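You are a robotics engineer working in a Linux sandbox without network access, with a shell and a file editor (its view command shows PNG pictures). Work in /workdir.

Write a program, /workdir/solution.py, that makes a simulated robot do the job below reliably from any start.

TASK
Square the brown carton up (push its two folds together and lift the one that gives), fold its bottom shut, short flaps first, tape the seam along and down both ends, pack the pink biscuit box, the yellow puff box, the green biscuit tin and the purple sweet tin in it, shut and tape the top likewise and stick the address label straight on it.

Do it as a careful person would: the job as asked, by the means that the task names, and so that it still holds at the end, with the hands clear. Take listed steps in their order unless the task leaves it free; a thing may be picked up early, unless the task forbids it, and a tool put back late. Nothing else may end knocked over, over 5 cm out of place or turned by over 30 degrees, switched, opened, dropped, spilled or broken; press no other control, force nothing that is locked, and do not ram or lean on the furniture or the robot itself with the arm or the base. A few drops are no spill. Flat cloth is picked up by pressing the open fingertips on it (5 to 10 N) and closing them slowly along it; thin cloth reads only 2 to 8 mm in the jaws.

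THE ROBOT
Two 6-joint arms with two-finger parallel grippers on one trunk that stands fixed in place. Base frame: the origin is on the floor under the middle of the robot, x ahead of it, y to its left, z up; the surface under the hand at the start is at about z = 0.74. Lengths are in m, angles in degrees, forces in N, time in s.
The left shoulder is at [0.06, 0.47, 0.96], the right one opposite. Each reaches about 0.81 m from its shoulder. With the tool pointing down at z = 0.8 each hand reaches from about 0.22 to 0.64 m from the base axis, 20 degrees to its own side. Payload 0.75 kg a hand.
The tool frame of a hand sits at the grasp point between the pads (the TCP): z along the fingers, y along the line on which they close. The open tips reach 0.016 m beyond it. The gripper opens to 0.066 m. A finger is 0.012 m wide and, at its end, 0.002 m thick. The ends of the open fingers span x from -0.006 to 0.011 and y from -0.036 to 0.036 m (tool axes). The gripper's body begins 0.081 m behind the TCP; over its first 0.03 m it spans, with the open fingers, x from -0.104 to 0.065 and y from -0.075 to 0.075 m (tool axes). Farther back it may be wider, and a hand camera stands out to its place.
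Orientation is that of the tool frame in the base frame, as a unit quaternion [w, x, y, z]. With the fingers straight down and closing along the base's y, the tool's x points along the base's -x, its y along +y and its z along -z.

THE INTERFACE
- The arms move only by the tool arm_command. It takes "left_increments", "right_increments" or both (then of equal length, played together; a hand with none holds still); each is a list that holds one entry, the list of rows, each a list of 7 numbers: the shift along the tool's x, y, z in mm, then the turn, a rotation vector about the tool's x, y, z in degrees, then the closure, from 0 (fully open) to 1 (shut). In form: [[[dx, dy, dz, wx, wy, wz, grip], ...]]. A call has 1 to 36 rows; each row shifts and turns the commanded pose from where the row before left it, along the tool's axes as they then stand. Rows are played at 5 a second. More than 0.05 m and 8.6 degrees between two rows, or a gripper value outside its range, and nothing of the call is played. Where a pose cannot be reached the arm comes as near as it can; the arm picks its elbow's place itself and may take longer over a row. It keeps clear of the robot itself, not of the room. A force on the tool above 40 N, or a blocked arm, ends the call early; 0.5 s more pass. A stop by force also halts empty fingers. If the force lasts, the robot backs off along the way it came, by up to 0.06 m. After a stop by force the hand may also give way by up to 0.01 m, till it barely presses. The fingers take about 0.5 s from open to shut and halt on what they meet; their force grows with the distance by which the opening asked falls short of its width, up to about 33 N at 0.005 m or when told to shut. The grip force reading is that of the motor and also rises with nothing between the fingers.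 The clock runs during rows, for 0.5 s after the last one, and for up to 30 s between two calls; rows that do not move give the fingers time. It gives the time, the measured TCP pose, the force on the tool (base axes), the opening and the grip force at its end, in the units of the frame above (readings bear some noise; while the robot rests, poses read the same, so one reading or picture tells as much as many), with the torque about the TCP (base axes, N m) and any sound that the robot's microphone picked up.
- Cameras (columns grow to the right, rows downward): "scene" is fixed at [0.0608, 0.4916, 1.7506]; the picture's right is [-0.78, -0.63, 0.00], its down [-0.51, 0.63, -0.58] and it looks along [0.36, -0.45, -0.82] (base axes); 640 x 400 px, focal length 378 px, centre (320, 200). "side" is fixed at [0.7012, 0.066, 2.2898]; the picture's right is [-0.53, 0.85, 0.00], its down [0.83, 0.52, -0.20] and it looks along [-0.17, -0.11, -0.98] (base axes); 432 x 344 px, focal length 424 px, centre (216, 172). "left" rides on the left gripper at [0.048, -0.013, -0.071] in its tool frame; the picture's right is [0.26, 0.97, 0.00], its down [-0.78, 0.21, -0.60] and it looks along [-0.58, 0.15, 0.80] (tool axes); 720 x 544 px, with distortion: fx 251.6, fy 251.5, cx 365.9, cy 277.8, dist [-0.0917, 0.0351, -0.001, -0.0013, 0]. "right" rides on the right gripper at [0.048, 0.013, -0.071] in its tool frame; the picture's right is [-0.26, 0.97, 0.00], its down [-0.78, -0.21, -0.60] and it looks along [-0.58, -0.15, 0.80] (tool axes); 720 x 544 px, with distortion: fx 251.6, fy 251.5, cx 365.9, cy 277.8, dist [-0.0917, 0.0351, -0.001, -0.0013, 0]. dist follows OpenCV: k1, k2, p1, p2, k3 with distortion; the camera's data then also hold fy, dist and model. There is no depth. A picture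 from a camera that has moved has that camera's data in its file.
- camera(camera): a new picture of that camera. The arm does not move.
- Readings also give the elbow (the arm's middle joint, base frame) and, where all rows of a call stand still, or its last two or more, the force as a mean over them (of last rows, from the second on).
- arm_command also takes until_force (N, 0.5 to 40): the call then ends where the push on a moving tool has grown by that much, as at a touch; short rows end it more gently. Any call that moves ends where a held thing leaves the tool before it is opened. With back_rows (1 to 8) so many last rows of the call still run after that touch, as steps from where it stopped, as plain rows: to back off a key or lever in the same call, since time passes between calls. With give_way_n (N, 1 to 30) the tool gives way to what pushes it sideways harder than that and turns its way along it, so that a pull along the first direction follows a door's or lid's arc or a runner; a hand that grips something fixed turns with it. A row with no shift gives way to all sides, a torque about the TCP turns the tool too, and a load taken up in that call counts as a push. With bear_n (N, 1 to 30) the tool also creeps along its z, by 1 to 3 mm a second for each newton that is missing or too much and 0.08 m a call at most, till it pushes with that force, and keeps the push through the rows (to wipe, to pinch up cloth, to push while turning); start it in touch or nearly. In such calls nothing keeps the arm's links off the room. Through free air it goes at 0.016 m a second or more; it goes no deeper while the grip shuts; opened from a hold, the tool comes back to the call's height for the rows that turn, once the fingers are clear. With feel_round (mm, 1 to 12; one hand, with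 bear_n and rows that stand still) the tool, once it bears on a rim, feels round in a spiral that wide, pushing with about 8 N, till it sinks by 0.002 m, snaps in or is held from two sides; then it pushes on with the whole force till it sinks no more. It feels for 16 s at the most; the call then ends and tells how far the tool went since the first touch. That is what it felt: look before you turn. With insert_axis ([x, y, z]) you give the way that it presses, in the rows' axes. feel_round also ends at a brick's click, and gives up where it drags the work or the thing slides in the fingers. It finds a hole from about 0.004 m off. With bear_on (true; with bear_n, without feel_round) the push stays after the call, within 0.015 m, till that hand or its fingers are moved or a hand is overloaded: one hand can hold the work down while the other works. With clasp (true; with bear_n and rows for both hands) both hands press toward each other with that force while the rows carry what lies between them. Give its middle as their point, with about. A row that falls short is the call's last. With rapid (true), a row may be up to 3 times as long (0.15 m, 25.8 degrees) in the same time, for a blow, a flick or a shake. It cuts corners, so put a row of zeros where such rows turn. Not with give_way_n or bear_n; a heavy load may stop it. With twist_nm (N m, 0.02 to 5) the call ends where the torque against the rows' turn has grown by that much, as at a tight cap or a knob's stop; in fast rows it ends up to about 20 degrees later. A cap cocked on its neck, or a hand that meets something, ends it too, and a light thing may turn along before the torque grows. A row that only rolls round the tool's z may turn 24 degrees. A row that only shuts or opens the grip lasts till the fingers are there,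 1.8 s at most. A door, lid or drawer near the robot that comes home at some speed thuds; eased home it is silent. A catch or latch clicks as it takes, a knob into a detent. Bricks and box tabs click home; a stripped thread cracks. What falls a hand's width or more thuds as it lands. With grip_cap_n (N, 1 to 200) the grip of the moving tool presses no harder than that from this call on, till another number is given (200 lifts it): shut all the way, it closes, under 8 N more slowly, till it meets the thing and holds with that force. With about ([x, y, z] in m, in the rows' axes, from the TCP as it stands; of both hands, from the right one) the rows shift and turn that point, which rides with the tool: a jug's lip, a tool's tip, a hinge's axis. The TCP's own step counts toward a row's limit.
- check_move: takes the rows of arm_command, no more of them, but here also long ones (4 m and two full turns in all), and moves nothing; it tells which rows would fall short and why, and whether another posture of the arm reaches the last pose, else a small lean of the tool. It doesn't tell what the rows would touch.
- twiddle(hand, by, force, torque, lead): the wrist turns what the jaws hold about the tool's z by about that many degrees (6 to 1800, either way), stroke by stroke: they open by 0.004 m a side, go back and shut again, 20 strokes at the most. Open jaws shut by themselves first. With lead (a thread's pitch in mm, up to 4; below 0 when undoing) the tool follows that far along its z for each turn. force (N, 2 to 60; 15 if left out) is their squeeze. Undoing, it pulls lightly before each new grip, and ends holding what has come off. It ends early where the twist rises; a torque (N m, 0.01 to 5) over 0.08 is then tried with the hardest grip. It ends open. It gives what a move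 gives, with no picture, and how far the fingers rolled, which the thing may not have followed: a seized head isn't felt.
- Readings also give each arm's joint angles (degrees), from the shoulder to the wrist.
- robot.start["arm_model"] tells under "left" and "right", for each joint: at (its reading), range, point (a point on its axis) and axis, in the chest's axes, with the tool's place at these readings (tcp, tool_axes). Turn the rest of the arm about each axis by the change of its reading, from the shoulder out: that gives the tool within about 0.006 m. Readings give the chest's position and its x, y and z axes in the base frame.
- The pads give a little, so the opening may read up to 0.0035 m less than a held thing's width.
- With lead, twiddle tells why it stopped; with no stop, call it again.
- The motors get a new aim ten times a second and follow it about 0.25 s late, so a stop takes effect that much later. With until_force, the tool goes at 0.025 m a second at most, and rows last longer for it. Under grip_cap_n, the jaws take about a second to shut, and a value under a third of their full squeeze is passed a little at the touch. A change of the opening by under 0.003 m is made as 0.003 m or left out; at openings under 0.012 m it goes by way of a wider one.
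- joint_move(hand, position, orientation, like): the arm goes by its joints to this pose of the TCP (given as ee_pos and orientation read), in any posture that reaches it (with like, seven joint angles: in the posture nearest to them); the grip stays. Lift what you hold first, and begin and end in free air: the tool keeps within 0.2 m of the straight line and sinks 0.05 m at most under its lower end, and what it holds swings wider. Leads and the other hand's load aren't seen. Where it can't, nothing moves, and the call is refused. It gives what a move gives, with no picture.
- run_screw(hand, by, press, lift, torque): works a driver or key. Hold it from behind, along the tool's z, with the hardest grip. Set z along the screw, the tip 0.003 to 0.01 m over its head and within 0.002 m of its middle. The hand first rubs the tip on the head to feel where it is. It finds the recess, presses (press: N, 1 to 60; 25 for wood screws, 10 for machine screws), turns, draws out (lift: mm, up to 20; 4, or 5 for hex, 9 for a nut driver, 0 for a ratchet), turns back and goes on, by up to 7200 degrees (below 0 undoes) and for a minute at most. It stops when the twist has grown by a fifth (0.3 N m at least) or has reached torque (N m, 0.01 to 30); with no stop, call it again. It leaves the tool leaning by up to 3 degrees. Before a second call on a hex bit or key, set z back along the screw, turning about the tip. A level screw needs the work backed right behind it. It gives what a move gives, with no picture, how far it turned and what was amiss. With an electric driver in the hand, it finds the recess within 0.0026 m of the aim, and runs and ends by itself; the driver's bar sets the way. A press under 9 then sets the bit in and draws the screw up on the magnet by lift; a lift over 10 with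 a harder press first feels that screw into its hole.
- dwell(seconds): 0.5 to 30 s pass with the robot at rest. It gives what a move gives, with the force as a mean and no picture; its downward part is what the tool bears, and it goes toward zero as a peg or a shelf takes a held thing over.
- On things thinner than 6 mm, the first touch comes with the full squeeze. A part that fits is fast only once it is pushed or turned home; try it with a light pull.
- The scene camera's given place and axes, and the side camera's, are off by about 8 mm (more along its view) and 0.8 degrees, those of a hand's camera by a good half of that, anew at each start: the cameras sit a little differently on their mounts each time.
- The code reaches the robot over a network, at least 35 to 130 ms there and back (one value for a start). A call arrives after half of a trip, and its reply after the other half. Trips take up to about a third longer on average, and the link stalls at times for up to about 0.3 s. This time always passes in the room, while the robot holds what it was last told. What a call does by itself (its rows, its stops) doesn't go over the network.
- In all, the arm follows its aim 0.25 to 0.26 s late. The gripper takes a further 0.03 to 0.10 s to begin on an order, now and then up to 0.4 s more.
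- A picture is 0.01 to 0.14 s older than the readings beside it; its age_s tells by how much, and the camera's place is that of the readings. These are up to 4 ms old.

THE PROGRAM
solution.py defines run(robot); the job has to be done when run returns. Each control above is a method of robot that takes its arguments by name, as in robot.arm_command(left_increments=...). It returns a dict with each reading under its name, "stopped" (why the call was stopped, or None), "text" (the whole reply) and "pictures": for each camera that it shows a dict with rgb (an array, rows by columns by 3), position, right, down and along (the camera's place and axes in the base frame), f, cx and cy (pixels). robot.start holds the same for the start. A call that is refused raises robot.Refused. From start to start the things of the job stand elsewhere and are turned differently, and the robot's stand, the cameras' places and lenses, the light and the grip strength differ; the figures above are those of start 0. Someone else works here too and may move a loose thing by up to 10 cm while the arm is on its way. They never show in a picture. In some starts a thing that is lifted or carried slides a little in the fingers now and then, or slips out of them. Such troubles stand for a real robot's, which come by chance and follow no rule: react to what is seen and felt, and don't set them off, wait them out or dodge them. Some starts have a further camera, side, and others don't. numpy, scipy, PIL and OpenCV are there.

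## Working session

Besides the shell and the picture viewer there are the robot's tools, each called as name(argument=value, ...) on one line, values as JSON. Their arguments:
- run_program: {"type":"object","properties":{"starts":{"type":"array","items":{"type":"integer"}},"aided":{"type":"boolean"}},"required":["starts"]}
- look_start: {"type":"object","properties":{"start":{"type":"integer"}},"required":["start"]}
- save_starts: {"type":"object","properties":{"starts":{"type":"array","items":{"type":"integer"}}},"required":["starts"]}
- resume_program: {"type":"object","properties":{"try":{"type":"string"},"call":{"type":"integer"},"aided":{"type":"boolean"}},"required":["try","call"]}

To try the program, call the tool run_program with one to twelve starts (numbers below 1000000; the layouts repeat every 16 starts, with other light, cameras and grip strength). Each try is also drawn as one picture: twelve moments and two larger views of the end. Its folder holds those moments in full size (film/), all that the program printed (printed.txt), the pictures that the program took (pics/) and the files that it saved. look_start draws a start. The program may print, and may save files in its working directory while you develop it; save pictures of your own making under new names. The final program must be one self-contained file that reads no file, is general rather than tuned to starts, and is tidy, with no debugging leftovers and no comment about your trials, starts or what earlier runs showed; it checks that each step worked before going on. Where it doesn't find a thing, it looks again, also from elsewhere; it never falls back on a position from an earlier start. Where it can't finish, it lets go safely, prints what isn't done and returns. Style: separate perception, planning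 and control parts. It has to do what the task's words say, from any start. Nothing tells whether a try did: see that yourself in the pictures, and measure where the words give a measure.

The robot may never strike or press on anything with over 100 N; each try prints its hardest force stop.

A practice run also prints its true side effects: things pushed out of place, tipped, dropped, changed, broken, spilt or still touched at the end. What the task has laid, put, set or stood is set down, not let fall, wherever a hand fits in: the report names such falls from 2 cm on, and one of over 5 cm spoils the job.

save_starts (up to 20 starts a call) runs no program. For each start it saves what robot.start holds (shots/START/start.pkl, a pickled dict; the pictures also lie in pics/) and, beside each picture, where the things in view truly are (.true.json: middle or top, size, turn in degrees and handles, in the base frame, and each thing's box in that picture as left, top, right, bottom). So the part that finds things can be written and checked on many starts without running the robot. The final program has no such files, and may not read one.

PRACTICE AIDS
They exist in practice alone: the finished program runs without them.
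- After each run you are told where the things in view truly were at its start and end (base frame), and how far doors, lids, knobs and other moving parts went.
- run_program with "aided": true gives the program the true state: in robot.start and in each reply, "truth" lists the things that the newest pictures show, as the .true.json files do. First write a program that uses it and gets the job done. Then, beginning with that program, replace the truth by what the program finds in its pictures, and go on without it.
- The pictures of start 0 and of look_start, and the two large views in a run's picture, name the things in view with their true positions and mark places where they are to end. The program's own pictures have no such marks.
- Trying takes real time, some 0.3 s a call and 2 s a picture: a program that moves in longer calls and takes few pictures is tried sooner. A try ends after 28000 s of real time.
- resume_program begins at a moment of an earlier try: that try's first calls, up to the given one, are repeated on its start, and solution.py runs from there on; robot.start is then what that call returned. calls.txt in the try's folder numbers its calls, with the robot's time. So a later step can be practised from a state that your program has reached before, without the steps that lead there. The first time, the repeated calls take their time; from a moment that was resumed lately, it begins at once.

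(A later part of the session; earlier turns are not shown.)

View /workdir/v/a.png

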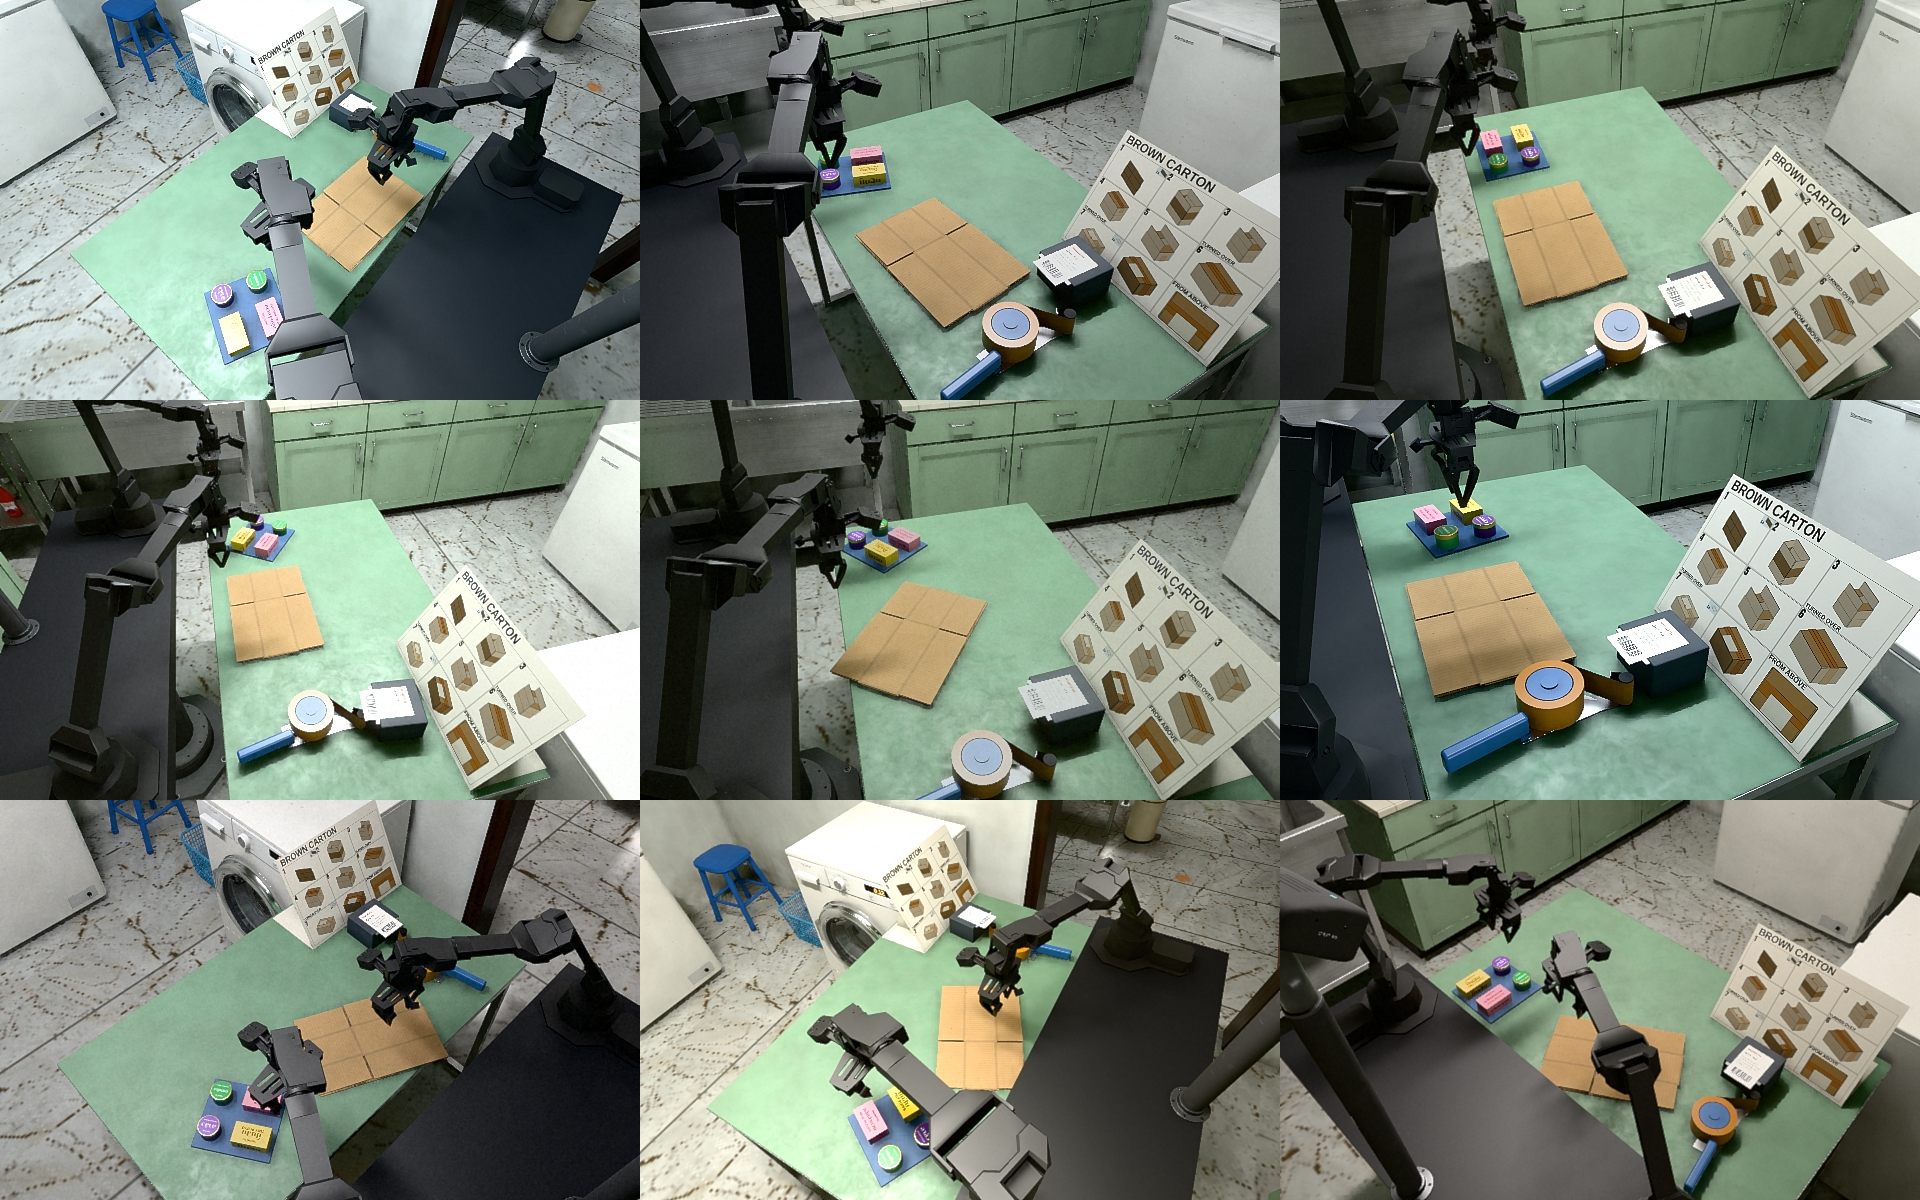

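```bash
cd /workdir; python3 -c "
from PIL import Image
im=Image.open('shots/5/pics/000_scene.png').crop((130,60,640,400)).resize((510*3,340*3),Image.LANCZOS); im.save('v/a.png')
W=Image.new('RGB',(640*3,400*3))
for i in range(9,16):
    j=i-9
    W.paste(Image.open(f'shots/{i}/pics/000_scene.png'),(640*(j%3),400*(j//3)))
W.save('v/b.png')
"; python3 -c "
import json,glob
for s in [2]:
    seen={}
    for f in sorted(glob.glob(f'shots/{s}/pics/*.true.json')):
        for t in json.load(open(f))['things']:
            seen.setdefault(t['name'],t)
    for n,t in seen.items():
        print(n,{k:v for k,v in t.items() if k not in('name','box')})
import pickle
for s in range(16):
    d=pickle.load(open(f'shots/{s}/start.pkl','rb'))
    print(s,d['left_ee_pos'],d['right_ee_pos'],d['chest position'],d['pictures']['scene']['position'],d['pictures']['scene']['f'],list(d['pictures']), d['pictures']['left']['f'],d['arm_model']['left']['point'][1],d['arm_model']['right']['point'][1])
"
```

```text
brown carton {'centre': [0.45, 0.045, 0.742], 'size': [0.22, 0.096, 0.004], 'yaw': -90.0, 'tilt': 0, 'foot_top_z': [0.74, 0.743]}
pink biscuit box {'centre': [0.372, 0.39, 0.766], 'size': [0.09, 0.052, 0.036], 'yaw': -90.0, 'tilt': 0, 'foot_top_z': [0.748, 0.784]}
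brown carton inside {'top': [0.407, 0.045, 0.818], 'size': [0.208, 0.138], 'yaw': -90.0}
yellow puff box {'centre': [0.468, 0.39, 0.766], 'size': [0.09, 0.052, 0.036], 'yaw': -90.0, 'tilt': 0, 'foot_top_z': [0.748, 0.784]}
green biscuit tin {'centre': [0.372, 0.282, 0.766], 'size': [0.056, 0.056, 0.037], 'yaw': -90.0, 'tilt': 0, 'foot_top_z': [0.748, 0.785]}
purple sweet tin {'centre': [0.468, 0.282, 0.766], 'size': [0.056, 0.056, 0.037], 'yaw': -90.0, 'tilt': 0, 'foot_top_z': [0.748, 0.785]}
address label {'centre': [0.654, -0.345, 0.815], 'size': [0.076, 0.114, 0.0], 'yaw': -90.0, 'tilt': 0, 'foot_top_z': [0.814, 0.816]}
order board {'centre': [0.42, 0.345, 0.744], 'size': [0.2, 0.19, 0.008], 'yaw': -90.0, 'tilt': 0, 'foot_top_z': [0.74, 0.748]}
brown carton back bottom flap {'centre': [0.363, -0.105, 0.751], 'handles': [[0.333, -0.141, 0.751]], 'moves': 'turns', 'axis': [0.0, -1.0, 0.0], 'pivot': [0.401, -0.105, 0.751], 'now': 0.0, 'shut_open': [90.0, 0.0]}
brown carton front bottom flap {'centre': [0.363, 0.045, 0.742], 'handles': [[0.333, 0.081, 0.742]], 'moves': 'turns', 'axis': [0.0, 1.0, 0.0], 'pivot': [0.401, 0.045, 0.742], 'now': 0.0, 'shut_open': [90.0, 0.0]}
brown carton left bottom flap {'centre': [0.367, 0.08, 0.748], 'handles': [[0.337, 0.056, 0.749]], 'moves': 'turns', 'axis': [0.0, -1.0, 0.03], 'pivot': [0.405, 0.08, 0.748], 'now': 0.0, 'shut_open': [90.0, 0.0]}
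brown carton right bottom flap {'centre': [0.367, -0.14, 0.744], 'handles': [[0.337, -0.116, 0.744]], 'moves': 'turns', 'axis': [0.0, 1.0, -0.03], 'pivot': [0.405, -0.14, 0.744], 'now': -0.0, 'shut_open': [90.0, 0.0]}
brown carton back wall {'centre': [0.45, -0.105, 0.751], 'moves': 'turns', 'axis': [-1.0, 0.0, 0.0], 'pivot': [0.45, -0.215, 0.749], 'now': 178.0, 'shut_open': [90.0, 0.0]}
brown carton left wall {'centre': [0.45, 0.08, 0.748], 'moves': 'turns', 'axis': [-1.0, 0.0, 0.0], 'pivot': [0.45, 0.005, 0.749], 'now': 2.0, 'shut_open': [90.0, 0.0]}
brown carton right wall {'centre': [0.45, -0.14, 0.744], 'moves': 'turns', 'axis': [-1.0, 0.0, 0.0], 'pivot': [0.45, -0.065, 0.743], 'now': 2.0, 'shut_open': [90.0, 0.0]}
brown carton back top flap {'centre': [0.536, -0.105, 0.751], 'handles': [[0.566, -0.105, 0.751]], 'moves': 'turns', 'axis': [0.0, 1.0, 0.0], 'pivot': [0.498, -0.105, 0.751], 'now': 0.0, 'shut_open': [90.0, 0.0]}
0 [0.3467, 0.2324, 1.0751] [0.2827, -0.0558, 1.0533] [-0.0001, -0.0, 0.9602] [0.0608 0.4916 1.7506] 377.6 ['scene', 'right', 'left', 'side'] 251.6 [0.06, 0.47, 0.0] [0.06, -0.47, 0.0]
1 [0.3383, 0.285, 1.0732] [0.2871, -0.0325, 1.0719] [-0.0002, -0.0, 0.9601] [ 0.1146 -0.8104  1.5505] 487.0 ['scene', 'right', 'left', 'side'] 251.6 [0.06, 0.47, 0.0] [0.06, -0.47, 0.0]
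2 [0.3913, 0.3469, 1.0332] [0.2883, -0.0158, 1.0743] [-0.0001, -0.0001, 0.96] [ 0.2793 -0.8111  1.6046] 459.7 ['scene', 'right', 'left', 'side'] 251.6 [0.06, 0.47, 0.0] [0.06, -0.47, 0.0]
3 [0.348, 0.3507, 1.0191] [0.3521, -0.016, 0.9967] [0.0001, -0.0, 0.96] [ 0.3985 -0.834   1.6287] 394.2 ['scene', 'right', 'left', 'side'] 251.6 [0.06, 0.47, 0.0] [0.06, -0.47, 0.0]
4 [0.4309, 0.3342, 1.0312] [0.2877, 0.0069, 0.9488] [0.0, 0.0, 0.9601] [ 0.3331 -0.8311  1.5438] 459.1 ['scene', 'right', 'left', 'side'] 251.6 [0.06, 0.47, 0.0] [0.06, -0.47, 0.0]
5 [0.4114, 0.2972, 0.9919] [0.3489, -0.0495, 1.0075] [0.0, -0.0, 0.9599] [ 0.1895 -0.9292  1.3949] 549.5 ['scene', 'right', 'left', 'side'] 251.6 [0.06, 0.47, 0.0] [0.06, -0.47, 0.0]
6 [0.3309, 0.3116, 1.0773] [0.3505, -0.0358, 0.9838] [0.0001, -0.0001, 0.96] [-0.0452  0.591   2.0314] 549.3 ['scene', 'right', 'left', 'side'] 251.6 [0.06, 0.47, 0.0] [0.06, -0.47, 0.0]
7 [0.4028, 0.3545, 1.005] [0.2867, 0.0153, 0.9488] [-0.0001, 0.0, 0.9599] [0.0677 0.5983 1.6966] 383.2 ['scene', 'right', 'left', 'side'] 251.6 [0.06, 0.47, 0.0] [0.06, -0.47, 0.0]
8 [0.3249, 0.3074, 1.0313] [0.2878, -0.0039, 1.008] [0.0, 0.0001, 0.96] [-0.2981 -0.6522  1.9491] 549.5 ['scene', 'right', 'left', 'side'] 251.6 [0.06, 0.47, 0.0] [0.06, -0.47, 0.0]
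9 [0.3683, 0.4393, 1.0127] [0.2868, 0.0049, 0.9482] [-0.0001, 0.0003, 0.9601] [0.0738 0.8225 1.4549] 419.5 ['scene', 'right', 'left', 'side'] 251.6 [0.06, 0.47, 0.0] [0.06, -0.47, 0.0]
10 [0.3728, 0.4094, 1.0238] [0.2876, -0.0073, 0.9489] [0.0, -0.0001, 0.9599] [ 0.2701 -0.6885  1.7302] 442.9 ['scene', 'right', 'left', 'side'] 251.6 [0.06, 0.47, 0.0] [0.06, -0.47, 0.0]
11 [0.3612, 0.2092, 1.0035] [0.3509, -0.0337, 0.9828] [-0.0001, 0.0001, 0.9602] [1.1827 0.2753 1.5204] 437.5 ['scene', 'right', 'left', 'side'] 251.6 [0.06, 0.47, 0.0] [0.06, -0.47, 0.0]
12 [0.3858, 0.3138, 1.0769] [0.3477, -0.0547, 0.9847] [-0.0, -0.0, 0.9598] [ 0.3505 -0.9788  1.468 ] 437.7 ['scene', 'right', 'left', 'side'] 251.6 [0.06, 0.47, 0.0] [0.06, -0.47, 0.0]
13 [0.3691, 0.3174, 1.0439] [0.3506, -0.0347, 0.9977] [-0.0001, -0.0001, 0.9601] [ 0.1214 -0.8538  2.055 ] 549.5 ['scene', 'right', 'left', 'side'] 251.6 [0.06, 0.47, 0.0] [0.06, -0.47, 0.0]
14 [0.4384, 0.4004, 0.9989] [0.3428, -0.0816, 1.0206] [0.0001, 0.0003, 0.96] [1.1722 0.2593 1.6138] 471.1 ['scene', 'right', 'left', 'side'] 251.6 [0.06, 0.47, 0.0] [0.06, -0.47, 0.0]
15 [0.4202, 0.3348, 1.0577] [0.3504, -0.0422, 1.0057] [-0.0001, -0.0001, 0.9602] [0.0634 0.4326 1.7721] 397.8 ['scene', 'right', 'left', 'side'] 251.6 [0.06, 0.47, 0.0] [0.06, -0.47, 0.0]
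```

View /workdir/v/a.png

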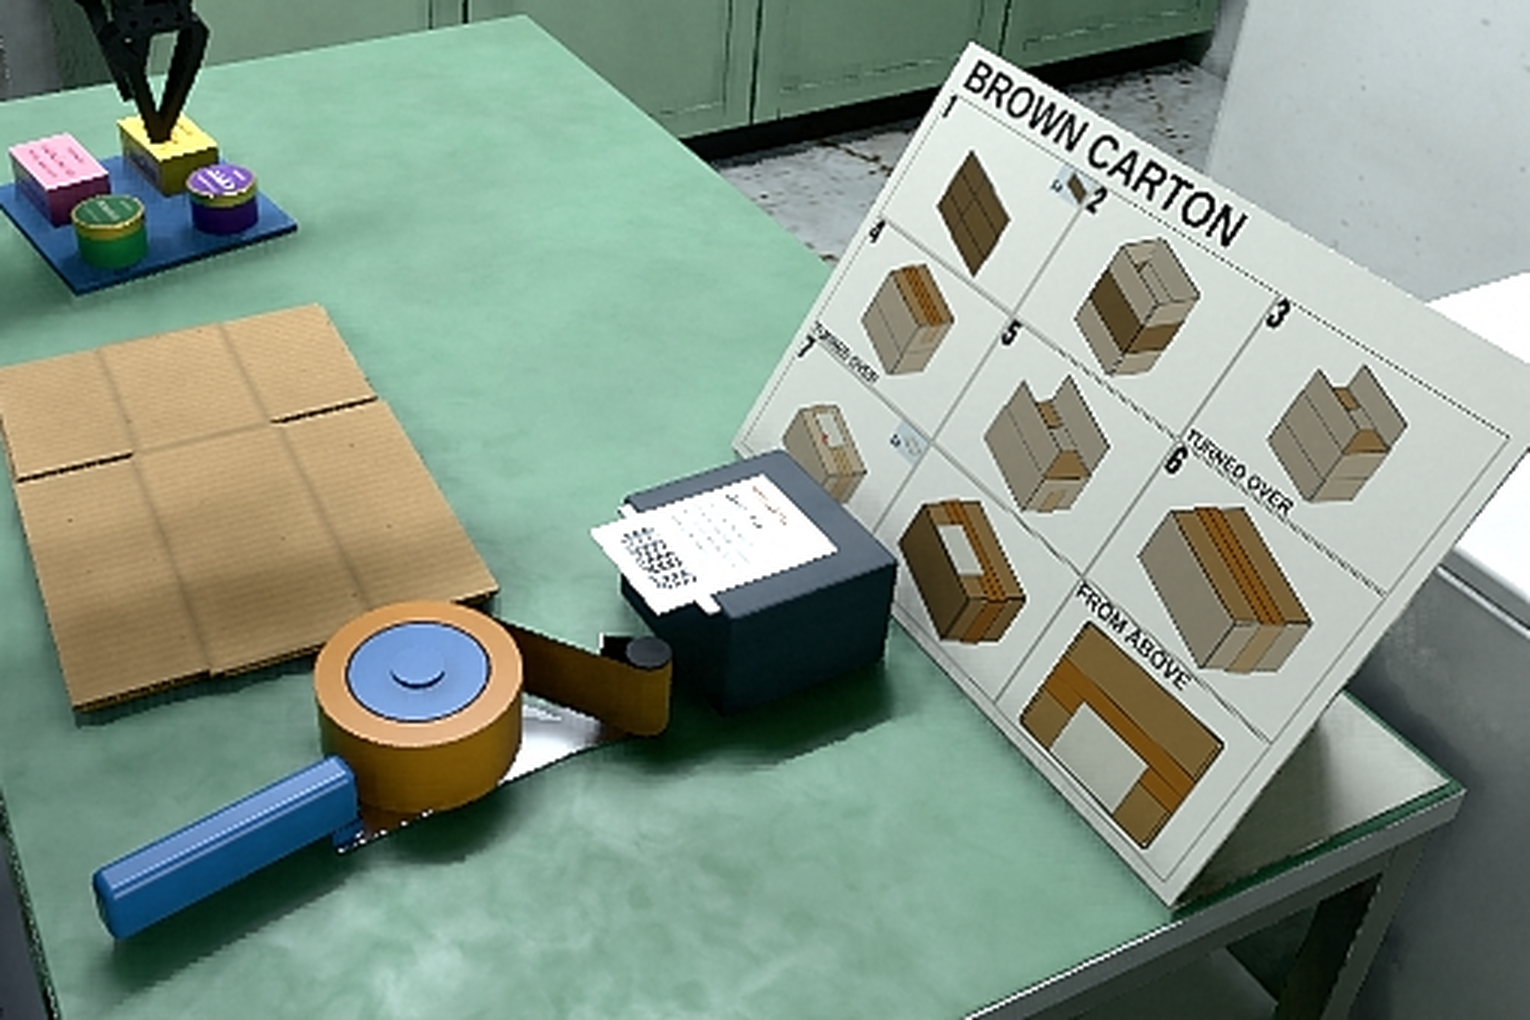

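View /workdir/v/b.png

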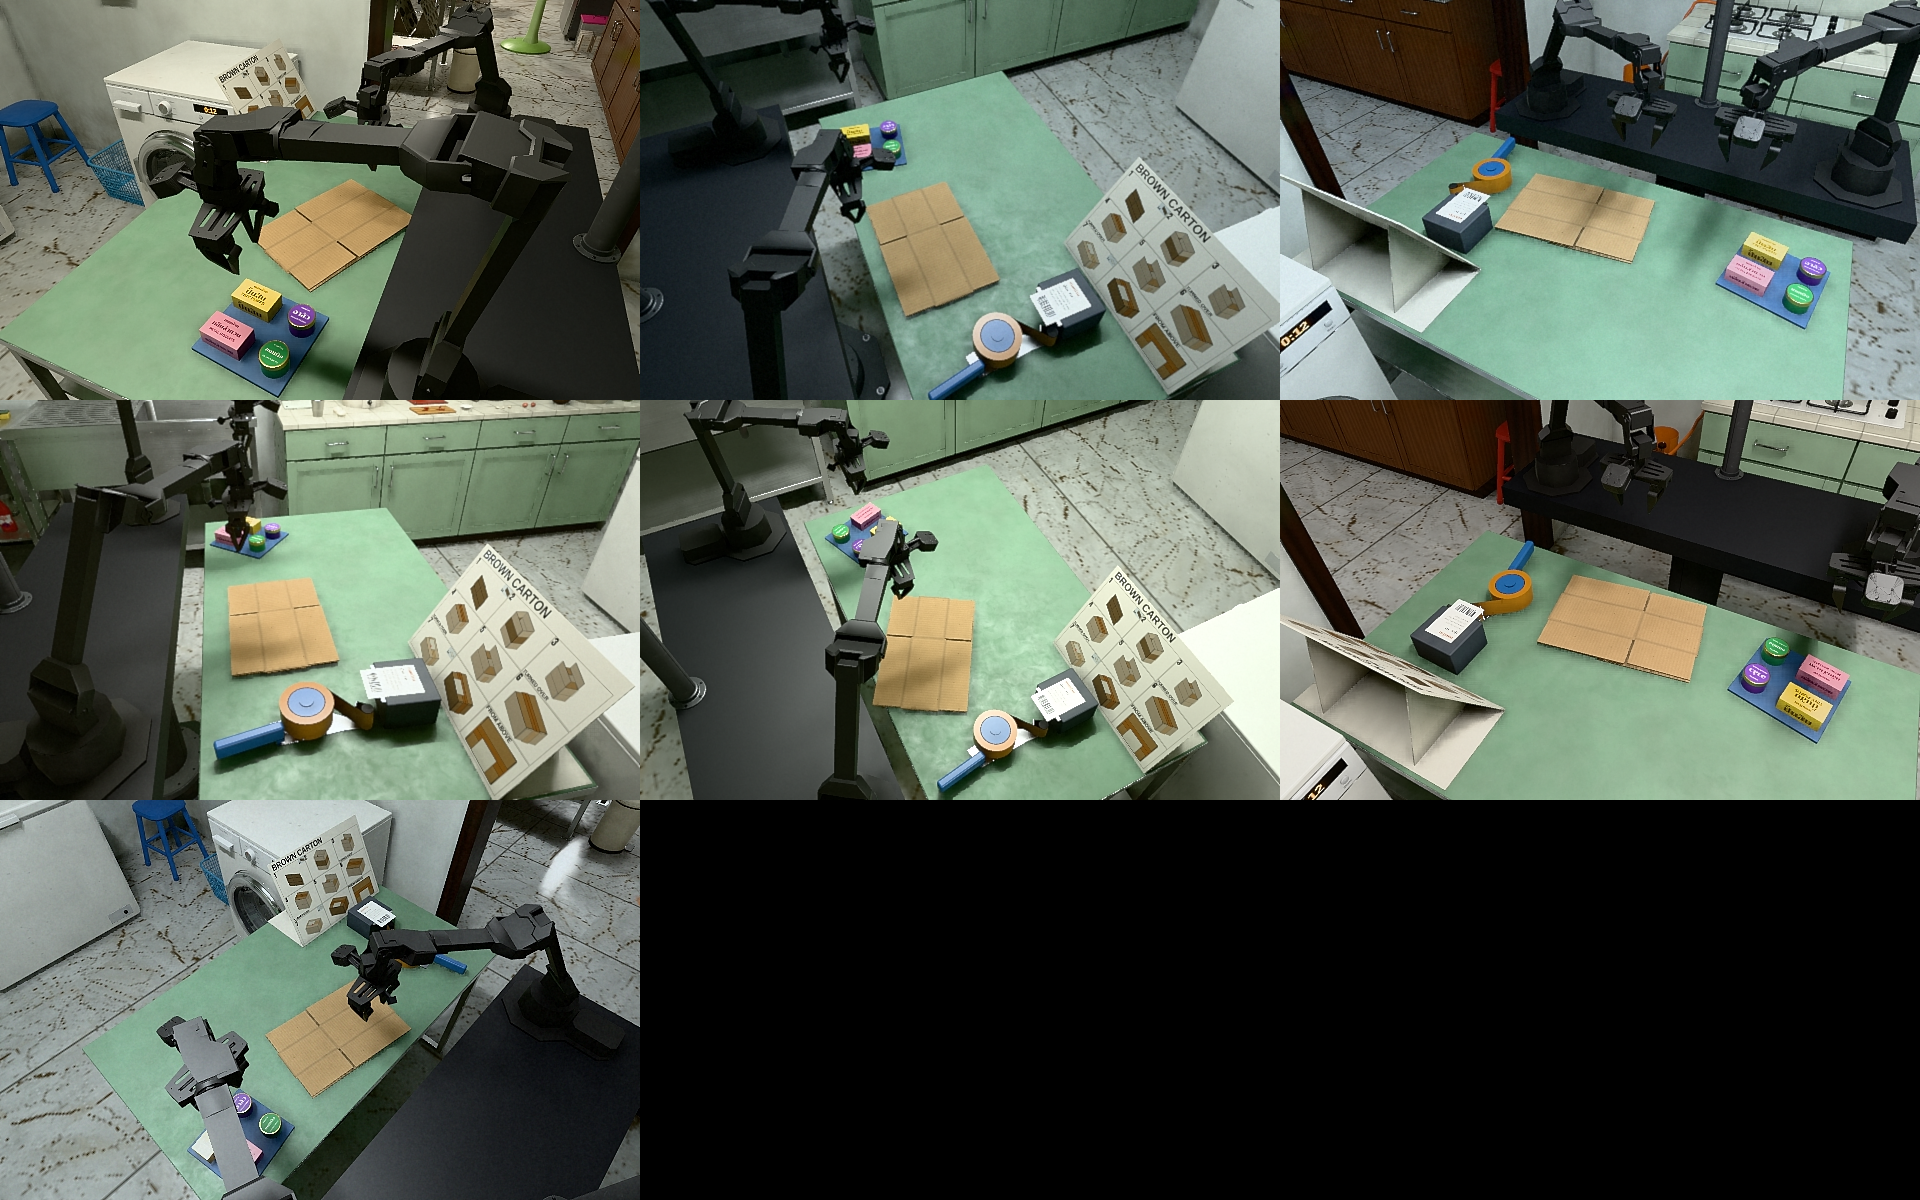

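```bash
mkdir -p /workdir/dev && cd /workdir/dev && cat > base0.py <<'EOF'
import time, pickle, json
import numpy as np
import cv2
from scipy.spatial.transform import Rotation as Rot

def unit(v):
    v = np.asarray(v, float); return v / np.linalg.norm(v)
def rotv(axis, deg):
    return Rot.from_rotvec(unit(axis) * np.radians(deg)).as_matrix()
def pose(p, R):
    T = np.eye(4); T[:3, :3] = R; T[:3, 3] = p; return T
def quat_R(q):
    return Rot.from_quat([q[1], q[2], q[3], q[0]]).as_matrix()
def aim(z, xhint):
    z = unit(z); x = np.asarray(xhint, float); x = unit(x - z * (x @ z)); return np.column_stack([x, np.cross(z, x), z])
def tool(az, tilt, roll=0):
    """fingers lean by tilt from straight down toward azimuth az; camera side away from robot at roll 0"""
    R0 = np.diag([-1.0, 1, -1])
    return rotv([0, 0, 1], az) @ rotv([0, 1, 0], -tilt) @ R0 @ rotv([0, 0, 1], roll)

SIDES = {'left': 1, 'right': -1}
LIM = np.array([[-175, 175], [-104, 70], [2, 178], [-175, 175], [-105, 126], [-175, 175]], float)
def Ry(a): c, s = np.cos(a), np.sin(a); return np.array([[c, 0, s], [0, 1, 0], [-s, 0, c]])
def Rz(a): c, s = np.cos(a), np.sin(a); return np.array([[c, -s, 0], [s, c, 0], [0, 0, 1]])
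def fk(hand, q, frames=False):
    s = SIDES[hand]; q = np.radians(q)
    p0 = np.array([0.06, 0.47 * s, 0.96])
    R1 = Rz(-s * q[0]); R2 = R1 @ Ry(q[1]); p1 = p0 + R2 @ [0.06, 0, 0.3]
    R3 = R2 @ Ry(q[2]); p2 = p1 + R3 @ [0, 0, 0.3]
    R4 = R3 @ Rz(-s * q[3]); R5 = R4 @ Ry(q[4]); R6 = R5 @ Rz(-s * q[5])
    p3 = p2 + R6 @ [0, 0, 0.2]
    if frames: return (p0, p1, p2, p3), (R1, R2, R3, R4, R5, R6)
    return pose(p3, R6)
def q6(q7): return np.array([q7[0], q7[1], q7[3], q7[4], q7[5], q7[6]], float)
def ik(hand, T, near=None):
    s = SIDES[hand]; R = T[:3, :3]
    w = T[:3, 3] - 0.2 * R[:, 2] - [0.06, 0.47 * s, 0.96]
    az = np.arctan2(w[1], w[0]); r = np.hypot(w[0], w[1]); d = np.hypot(r, w[2])
    L1 = np.hypot(0.06, 0.3); off = np.arctan2(0.06, 0.3)
    c = (d * d - L1 * L1 - 0.09) / (2 * L1 * 0.3)
    if abs(c) > 1: return None
    e = np.arccos(c); a = np.arctan2(r, w[2]) - np.arctan2(0.3 * np.sin(e), L1 + 0.3 * np.cos(e))
    q2, q3 = a - off, e + off
    M = (Rz(az) @ Ry(q2 + q3)).T @ R
    b = np.arccos(np.clip(M[2, 2], -1, 1)); out = []
    for sg in (1, -1):
        a4 = np.arctan2(sg * M[1, 2], sg * M[0, 2]); a6 = np.arctan2(sg * M[2, 1], -sg * M[2, 0])
        out.append(np.degrees([-s * az, q2, q3, -s * a4, sg * b, -s * a6]))
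    if near is None: return out[0]
    return min(out, key=lambda q: np.abs(q - near).sum())
def margin(q):
    return -99 if q is None else float(np.min(np.minimum(q - LIM[:, 0], LIM[:, 1] - q)))
EOF
python3 -c "
from base0 import *
np.set_printoptions(precision=4,suppress=True)
for s in range(4):
    d=pickle.load(open(f'../shots/{s}/start.pkl','rb'))
    for h in SIDES:
        T=fk(h,q6(d['arm_model'][h]['at'])); R=quat_R(d[h+'_orientation'])
        print(h,T[:3,3]-d[h+'_ee_pos'],np.degrees(Rot.from_matrix(T[:3,:3].T@R).as_rotvec()), ik(h,pose(d[h+'_ee_pos'],R)), q6(d['arm_model'][h]['at']))
"
cat > t1.py <<'EOF'
def meas(r,h): return pose(r[h+'_ee_pos'], quat_R(r[h+'_orientation']))
def rows_to(A,B,g,step=0.03,deg=7):
    D=np.linalg.inv(A)@B; rv=Rot.from_matrix(D[:3,:3]).as_rotvec()
    n=int(max(1,np.ceil(np.linalg.norm(D[:3,3])/step),np.ceil(np.degrees(np.linalg.norm(rv))/deg)))
    out=[];P=A
    for i in range(1,n+1):
        Q=A@pose(D[:3,3]*i/n,Rot.from_rotvec(rv*i/n).as_matrix()); E=np.linalg.inv(P)@Q
        out.append([*(E[:3,3]*1000).tolist(),*np.degrees(Rot.from_matrix(E[:3,:3]).as_rotvec()).tolist(),g]);P=Q
    return out
def run(robot):
    np.set_printoptions(precision=4,suppress=True,linewidth=200)
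    r=robot.start
    print(dir(robot)); import os; print(os.getcwd(), os.listdir('.'))
    print([t['name'] for t in r['truth']] if isinstance(r['truth'],list) else r['truth'])
    t=time.time()
    for i in range(3):
        r=robot.arm_command(right_increments=[[[0,0,0,0,0,0,0]]*2]); print(r['right_ee_pos'],r['clock'],time.time()-t, list(r['pictures']), 'truth' in r)
    print(r['text']); print(list(r))
    cmd=meas(robot.start,'right')
    log=[]
    for p,az,tilt in [((0.40,-0.35,0.95),0,0),((0.42,-0.42,0.88),0,0),((0.5,-0.33,0.88),0,0),((0.5,-0.33,0.88),0,40),((0.45,-0.22,0.85),-90,10),((0.45,-0.22,0.79),-70,30),((0.5,-0.3,1.0),0,30),((0.55,-0.35,0.95),0,45)]:
        B=pose(p,tool(az,tilt))
        r=robot.arm_command(right_increments=[rows_to(cmd,B,0)]); cmd=B
        M=meas(r,'right'); print(p,(M[:3,3]-B[:3,3])*1000,np.degrees(Rot.from_matrix(M[:3,:3]@B[:3,:3].T).as_rotvec()),r['stopped'],r['right_wrist_force'],r['clock'],time.time()-t)
        r=robot.camera(camera='right'); print(time.time()-t,r['text'][:200])
        log.append(r)
    pickle.dump(log,open('log.pkl','wb'))
EOF
cat base0.py t1.py > ../solution.py
```

```text
left [ 0.0001 -0.     -0.0002] [-0.0021 -0.0379 -0.0732] [39.6046  3.0369 83.3933  0.0846 94.3918 39.4959] [39.58  3.08 83.38  0.11 94.39 39.4 ]
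right [ 0.0002  0.0004 -0.0006] [ 0.0355 -0.1507 -0.022 ] [61.7684 23.9132 57.7785 -0.0802 99.1773 61.4124] [61.7  24.04 57.69  0.07 99.18 61.39]
left [ 0.0002 -0.0001 -0.0003] [ 0.0393 -0.0542 -0.0188] [33.5584 -4.365  92.5531  0.0929 92.575  33.4474] [33.56 -4.28 92.51  0.09 92.6  33.43]
right [ 0.0001  0.0004 -0.0006] [-0.014  -0.0807  0.0759] [ 62.5932  31.8893  40.8827  -0.0683 108.0983  62.4578] [ 62.58  32.02  40.78   0.   108.12  62.39]
left [ 0.0004 -0.0002 -0.0002] [-0.0557 -0.0588 -0.0814] [20.4299 -0.5063 95.7345 -0.0824 85.5362 20.4368] [20.39 -0.39 95.64 -0.01 85.55 20.31]
right [ 0.0002  0.0004 -0.0005] [ 0.0085 -0.0721  0.1005] [ 63.3156  39.6727  26.4026  -0.0046 114.9496  63.0845] [ 63.29  39.85  26.18   0.07 115.02  62.99]
left [ 0.0002  0.     -0.0001] [-0.0126 -0.0992  0.0391] [ 22.4689  -7.9642 106.8492   0.0508  81.838   22.3467] [ 22.42  -7.87 106.77   0.1   81.91  22.33]
right [ 0.0002  0.0004 -0.0005] [ 0.0098 -0.1054  0.1031] [ 57.2487  43.3758  35.1239  -0.0155 102.5812  57.1309] [ 57.22  43.58  34.85   0.08 102.7   57.02]
```

run_program(starts=[2], aided=true)

```text
start 2: the program ran to its end; ended at 20 s after 19 calls; force stops 0; side effects: none; picture: runs/002_start2/film.png
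truly, at the start (base frame, m): brown carton middle [0.45, 0.045, 0.742], turned -90.0 degrees; pink biscuit box middle [0.372, 0.39, 0.766], turned -90.0 degrees; brown carton inside top [0.407, 0.045, 0.818], turned -90.0 degrees; yellow puff box middle [0.468, 0.39, 0.766], turned -90.0 degrees; green biscuit tin middle [0.372, 0.282, 0.766], turned -90.0 degrees; purple sweet tin middle [0.468, 0.282, 0.766], turned -90.0 degrees; address label middle [0.654, -0.345, 0.815], turned -90.0 degrees; order board middle [0.42, 0.345, 0.744], turned -90.0 degrees; brown carton back bottom flap middle [0.363, -0.105, 0.751], turned to 0.0 degrees (shut 90.0, open 0.0); brown carton front bottom flap middle [0.363, 0.045, 0.742], turned to 0.0 degrees (shut 90.0, open 0.0); brown carton left bottom flap middle [0.367, 0.08, 0.748], turned to 0.0 degrees (shut 90.0, open 0.0); brown carton right bottom flap middle [0.367, -0.14, 0.744], turned to -0.0 degrees (shut 90.0, open 0.0); brown carton back wall middle [0.45, -0.105, 0.751], turned to 178.0 degrees (shut 90.0, open 0.0); brown carton left wall middle [0.45, 0.08, 0.748], turned to 2.0 degrees (shut 90.0, open 0.0); brown carton right wall middle [0.45, -0.14, 0.744], turned to 2.0 degrees (shut 90.0, open 0.0); brown carton back top flap middle [0.536, -0.105, 0.751], turned to 0.0 degrees (shut 90.0, open 0.0)
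truly, at the end (base frame, m): brown carton middle [0.45, 0.045, 0.742], turned -90.0 degrees; pink biscuit box middle [0.372, 0.39, 0.766], turned -90.0 degrees; brown carton inside top [0.407, 0.045, 0.818], turned -90.0 degrees; yellow puff box middle [0.468, 0.39, 0.766], turned -90.0 degrees; green biscuit tin middle [0.372, 0.282, 0.766], turned -90.0 degrees; purple sweet tin middle [0.468, 0.282, 0.766], turned -90.0 degrees; address label middle [0.654, -0.345, 0.815], turned -90.0 degrees; blue tape gun middle [0.46, -0.37, 0.769], turned 10.0 degrees; label feeder middle [0.68, -0.345, 0.777], turned -90.0 degrees; order board middle [0.42, 0.345, 0.744], turned -90.0 degrees; brown carton right wall middle [0.45, -0.14, 0.744], turned to 2.0 degrees (shut 90.0, open 0.0); brown carton back top flap middle [0.536, -0.105, 0.751], turned to 0.0 degrees (shut 90.0, open 0.0); brown carton back wall middle [0.45, -0.105, 0.751], turned to 178.0 degrees (shut 90.0, open 0.0); carton leaflet middle [0.875, -0.385, 0.873], turned -90.0 degrees; brown carton right bottom flap middle [0.367, -0.14, 0.744], turned to -0.0 degrees (shut 90.0, open 0.0); brown carton back bottom flap middle [0.363, -0.105, 0.751], turned to 0.0 degrees (shut 90.0, open 0.0)
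truly, parts that move: brown carton back bottom flap turns from 90 (shut) to 0 (open) degrees: 0 at the start, 0 to 0 on the way, 0 at the end; brown carton front bottom flap turns from 90 (shut) to 0 (open) degrees: 0 at the start, 0 to 0 on the way, 0 at the end; brown carton left bottom flap turns from 90 (shut) to 0 (open) degrees: 0 at the start, 0 to 0 on the way, 0 at the end; brown carton right bottom flap turns from 90 (shut) to 0 (open) degrees: -0 at the start, -0 to -0 on the way, -0 at the end; brown carton back wall turns from 90 (shut) to 0 (open) degrees: 178 at the start, 178 to 178 on the way, 178 at the end; brown carton left wall turns from 90 (shut) to 0 (open) degrees: 2 at the start, 2 to 2 on the way, 2 at the end; brown carton right wall turns from 90 (shut) to 0 (open) degrees: 2 at the start, 2 to 2 on the way, 2 at the end; brown carton back top flap turns from 90 (shut) to 0 (open) degrees: 0 at the start, 0 to 0 on the way, 0 at the end
1.0 0.973707914352417 [] True
[0.2888, -0.0148, 1.0724] 2.0 1.841806411743164 [] True
[0.2888, -0.0148, 1.0724] 2.9 2.7345755100250244 [] True
clock: 2.9
left_ee_pos: [0.3913, 0.3469, 1.0332]
left_orientation: [-0.006, 0.0, 1.0, 0.003]
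left_wrist_force: [0.5, 0.3, 0.7]
left_mean force: [-0.02, 0.01, -0.11]
left_ft_torque: [-0.01, -0.04, 0.0]
left_width: 0.066
left_grip_force: 0.0
left_joint angles: [20.4, -0.4, 0.0, 95.6, 0.0, 85.6, 20.3]
left_elbow: [0.1137, 0.45, 1.26]
right_ee_pos: [0.2888, -0.0148, 1.0724]
right_orientation: [-0.004, -0.002, 1.0, -0.008]
right_wrist_force: [2.5, 5.3, 3.5]
right_mean force: [2.83, 5.61, 2.86]
right_ft_torque: [-0.1, 0.03, -0.03]
right_width: 0.066
right_grip_force: 0.1
right_joint angles: [63.3, 39.8, 0.0, 26.6, 0.1, 114.6, 63.0]
right_elbow: [0.1669, -0.2569, 1.1521]
right joints allow a turn about the tool's z of: [110.0, -230.0]
chest position: [-0.0001, -0.0001, 0.96]
chest axes: [[1.0, 0.0, 0.0], [0.0, 1.0, 0.0], [0.0, 0.0, 1.0]]
['stopped', 'text', 'clock', 'left_ee_pos', 'left_orientation', 'left_wrist_force', 'left_mean force', 'left_ft_torque', 'left_width', 'left_grip_force', 'left_joint angles', 'left_elbow', 'right_ee_pos', 'right_orientation', 'right_wrist_force', 'right_mean force', 'right_ft_torque', 'right_width', 'right_grip_force', 'right_joint angles', 'right_elbow', "right joints allow a turn about the tool's z of", 'chest position', 'chest axes', 'truth', 'pictures']
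(0.4, -0.35, 0.95) [-0.5  2.  -0.6] [ 0.4584  0.3438 -0.2292] None [3.9, 0.3, 1.3] 6.1 5.714425563812256
7.014267683029175 taken
(0.42, -0.42, 0.88) [1.3 2.1 1.7] [ 0.8021 -0.3438 -0.2292] None [1.1, -0.3, 1.2] 7.6 8.329881429672241
9.209864854812622 taken
(0.5, -0.33, 0.88) [-4.9  1.4 -1.2] [0.8021 0.4584 0.    ] None [-4.7, -2.7, -0.4] 9.2 10.69377875328064
11.503407001495361 taken
(0.5, -0.33, 0.88) [ 0.2  0.  -7.3] [ 0.9305  0.8465 -0.881 ] None [5.1, 0.9, -2.1] 11.1 13.039122343063354
14.188117504119873 taken
(0.45, -0.22, 0.85) [-2.3  1.4  1. ] [0.4256 0.0353 0.4037] None [-5.0, -3.6, 0.7] 14.5 17.393786668777466
18.768463134765625 taken
(0.45, -0.22, 0.79) [-2.   2.8  1.9] [ 0.8267  0.3605 -0.3199] None [-4.0, -4.0, 1.8] 16.2 20.375397443771362
21.605141639709473 taken
(0.5, -0.3, 1.0) [ -2.6  -2.  -12.3] [-0.0811  1.5105 -0.1404] None [0.0, 1.0, -2.6] 18.8 24.27863574028015
25.168673038482666 taken
(0.55, -0.35, 0.95) [-0.5  1.6  4.6] [ 1.1536 -0.0282 -0.3902] None [1.0, 1.2, 1.4] 20.1 26.43177103996277
27.310784101486206 taken
```

```bash
cd /workdir/runs/002_start2; ls -R . | head -80; head -c 1500 printed.txt; cat calls.txt | head -30; python3 -c "
import pickle
L=pickle.load(open('log.pkl','rb'))
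seen={}
for r in L:
    for t in r['truth']: seen[t['name']]=t
for n in ['blue tape gun','label feeder','carton leaflet','address label']: print(seen.get(n))
print(seen.keys())
"
```

```text
.:
calls.txt
film
film.png
log.pkl
pics
printed.txt
solution.py

./film:
00_0s.png
01_0s.png
02_6s.png
03_6s.png
04_6s.png
05_11s.png
06_11s.png
07_16s.png
08_16s.png
09_16s.png
10_20s.png
11_20s.png

./pics:
000_left.json
000_left.png
000_right.json
000_right.png
000_scene.json
000_scene.png
000_side.json
000_side.png
006_right.json
006_right.png
008_right.json
008_right.png
010_right.json
010_right.png
012_right.json
012_right.png
015_right.json
015_right.png
018_right.json
018_right.png
020_right.json
020_right.png
022_right.json
022_right.png
['Refused', '__class__', '__delattr__', '__dict__', '__dir__', '__doc__', '__eq__', '__firstlineno__', '__format__', '__ge__', '__getattr__', '__getattribute__', '__getstate__', '__gt__', '__hash__', '__init__', '__init_subclass__', '__le__', '__lt__', '__module__', '__ne__', '__new__', '__reduce__', '__reduce_ex__', '__repr__', '__setattr__', '__sizeof__', '__static_attributes__', '__str__', '__subclasshook__', '__weakref__', '_answer', '_n', 'start']
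/workdir/runs/002_start2 ['.link', 'solution.py', 'printed.txt', 'pics']
['brown carton', 'pink biscuit box', 'brown carton inside', 'yellow puff box', 'green biscuit tin', 'purple sweet tin', 'address label', 'order board', 'brown carton back bottom flap', 'brown carton front bottom flap', 'brown carton left bottom flap', 'brown carton right bottom flap', 'brown carton back wall', 'brown carton left wall', 'brown carton right wall', 'brown carton back top flap']
[0.2888, -0.0148, 1.0725] 1.0 0.973707914352417 [] True
[0.2888, -0.0148, 1.0724] 2.0 1.841806411743164 [] True
[0.2888, -0.0148, 1.0724] 2.9 2.7345755100250244 [] True
clock: 2.9
left_ee_pos: [0.3913, 0.3469, 1.0332]
left_orientation: [-0.006, 0.0, 1.0, 0.003]
left_wrist_force: [0.5, 0.3, 0.7]
left_mean force: [-0.02, 0.01, -0.11]
left_ft_torque: [-0.01, -0.04, 0.0]
left_width: 0.066
left_grip_force: 0.0
left_joint angles: [20.4, -0.4, 0.0, 95.6, 0.0, 85.6, 20.3]
left_elbow: [0.1137, 0.45, 1.26]
right_ee_pos: [0.2888, -0.0148, 1.0724]
right_orientation: [-0.004, -0.001 1.0 s arm_command
2 2.0 s arm_command
3 2.9 s arm_command
4 6.1 s arm_command
5 6.2 s camera
6 7.6 s arm_command
7 7.6 s camera
8 9.2 s arm_command
9 9.3 s camera
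10 11.1 s arm_command
11 11.1 s camera
12 14.5 s arm_command
13 14.6 s camera
14 16.2 s arm_command
15 16.2 s camera
16 18.8 s arm_command
17 18.9 s camera
18 20.1 s arm_command
19 20.1 s camera
{'name': 'blue tape gun', 'centre': [0.46, -0.37, 0.769], 'size': [0.307, 0.125, 0.058], 'yaw': 10.0, 'tilt': 0, 'foot_top_z': [0.74, 0.798], 'handles': [[0.371, -0.403, 0.769]]}
{'name': 'label feeder', 'centre': [0.68, -0.345, 0.777], 'size': [0.12, 0.118, 0.075], 'yaw': -90.0, 'tilt': 0, 'foot_top_z': [0.74, 0.815]}
{'name': 'carton leaflet', 'centre': [0.875, -0.385, 0.873], 'size': [0.42, 0.193, 0.265], 'yaw': -90.0, 'tilt': 0, 'foot_top_z': [0.74, 1.005]}
{'name': 'address label', 'centre': [0.654, -0.345, 0.815], 'size': [0.076, 0.114, 0.0], 'yaw': -90.0, 'tilt': 0, 'foot_top_z': [0.814, 0.816]}
dict_keys(['brown carton', 'pink biscuit box', 'brown carton inside', 'yellow puff box', 'green biscuit tin', 'purple sweet tin', 'address label', 'blue tape gun', 'order board', 'brown carton right bottom flap', 'brown carton right wall', 'brown carton back bottom flap', 'brown carton back wall', 'brown carton right top flap', 'label feeder', 'brown carton back top flap', 'brown carton front bottom flap', 'carton leaflet'])
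```

View /workdir/runs/002_start2/film.png

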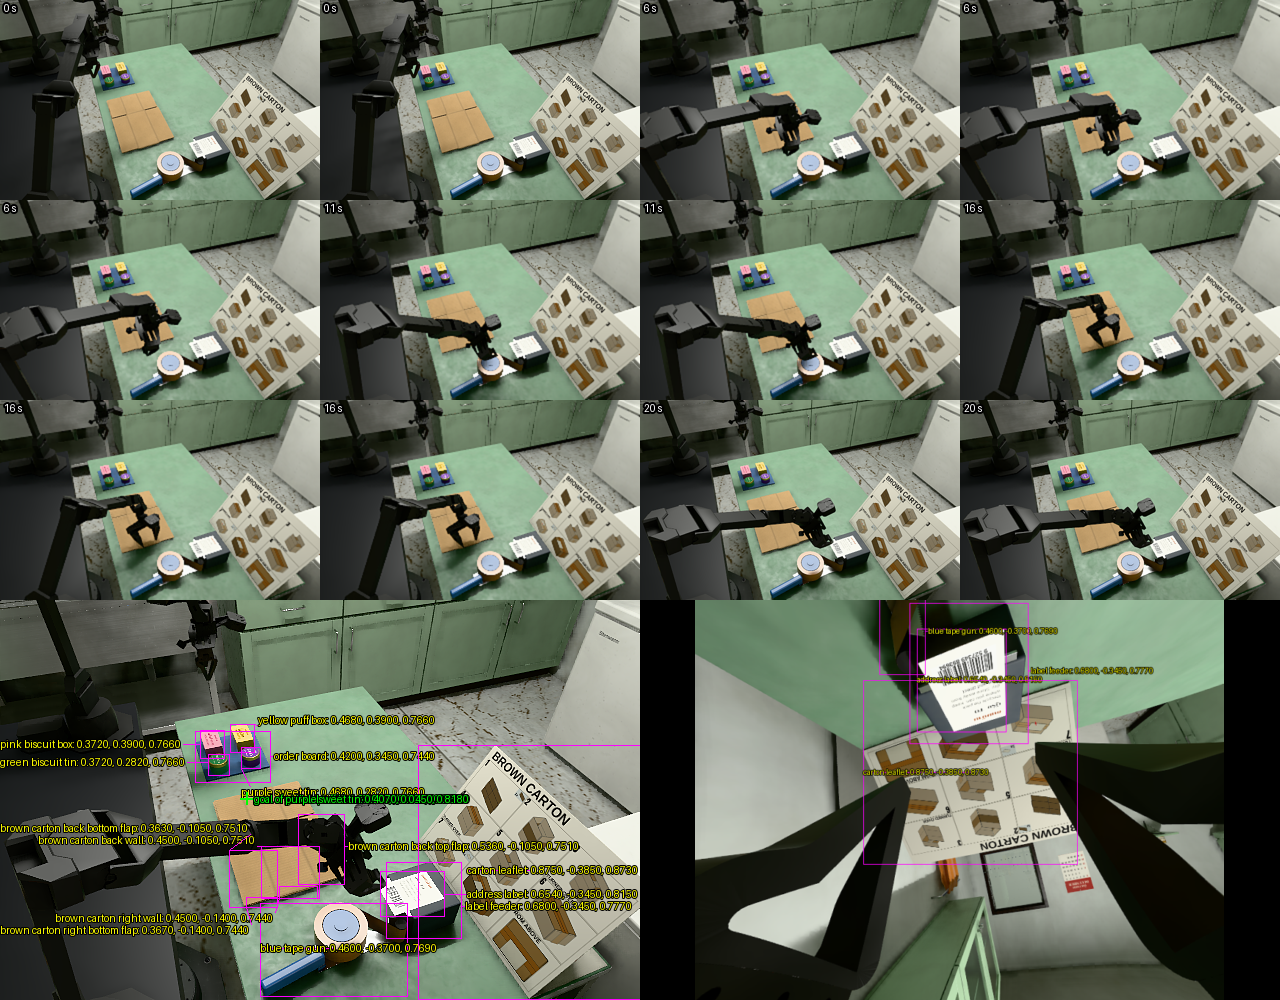

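```bash
cd /workdir; cat > dev/mont.py <<'EOF'
import sys
from PIL import Image, ImageDraw
def mont(files,out,cols=3,scale=1.0,rot=False,crop=None,gamma=1.0):
    ims=[]
    for f in files:
        im=Image.open(f).convert('RGB')
        if crop: im=im.crop(crop)
        if rot and ('left' in f.split('/')[-1] or 'right' in f.split('/')[-1]): im=im.rotate(180)
        im=im.resize((int(im.width*scale),int(im.height*scale)),Image.LANCZOS)
        if gamma!=1: im=im.point(lambda v:int(255*(v/255)**gamma))
        ImageDraw.Draw(im).text((3,3),f.split('/')[-1],fill=(255,0,0))
        ims.append(im)
    w=max(i.width for i in ims);h=max(i.height for i in ims)
    cols=min(cols,len(ims))
    W=Image.new('RGB',(w*cols,h*((len(ims)+cols-1)//cols)))
    for i,im in enumerate(ims): W.paste(im,(w*(i%cols),h*(i//cols)))
    W.save(out)
if __name__=='__main__':
    import argparse
    a=argparse.ArgumentParser();a.add_argument('files',nargs='+');a.add_argument('-o',default='/workdir/v/a.png');a.add_argument('-c',type=int,default=3);a.add_argument('-s',type=float,default=1);a.add_argument('-r',action='store_true');a.add_argument('--crop');a.add_argument('-g',type=float,default=1)
    a=a.parse_args(); mont(a.files,a.o,a.c,a.s,a.r,tuple(map(int,a.crop.split(','))) if a.crop else None,a.g)
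EOF
cd runs/002_start2/pics; python3 /workdir/dev/mont.py 006_right.png 008_right.png 010_right.png 012_right.png 018_right.png 020_right.png -c 2 -g 0.7
```

```text
(no output)
```

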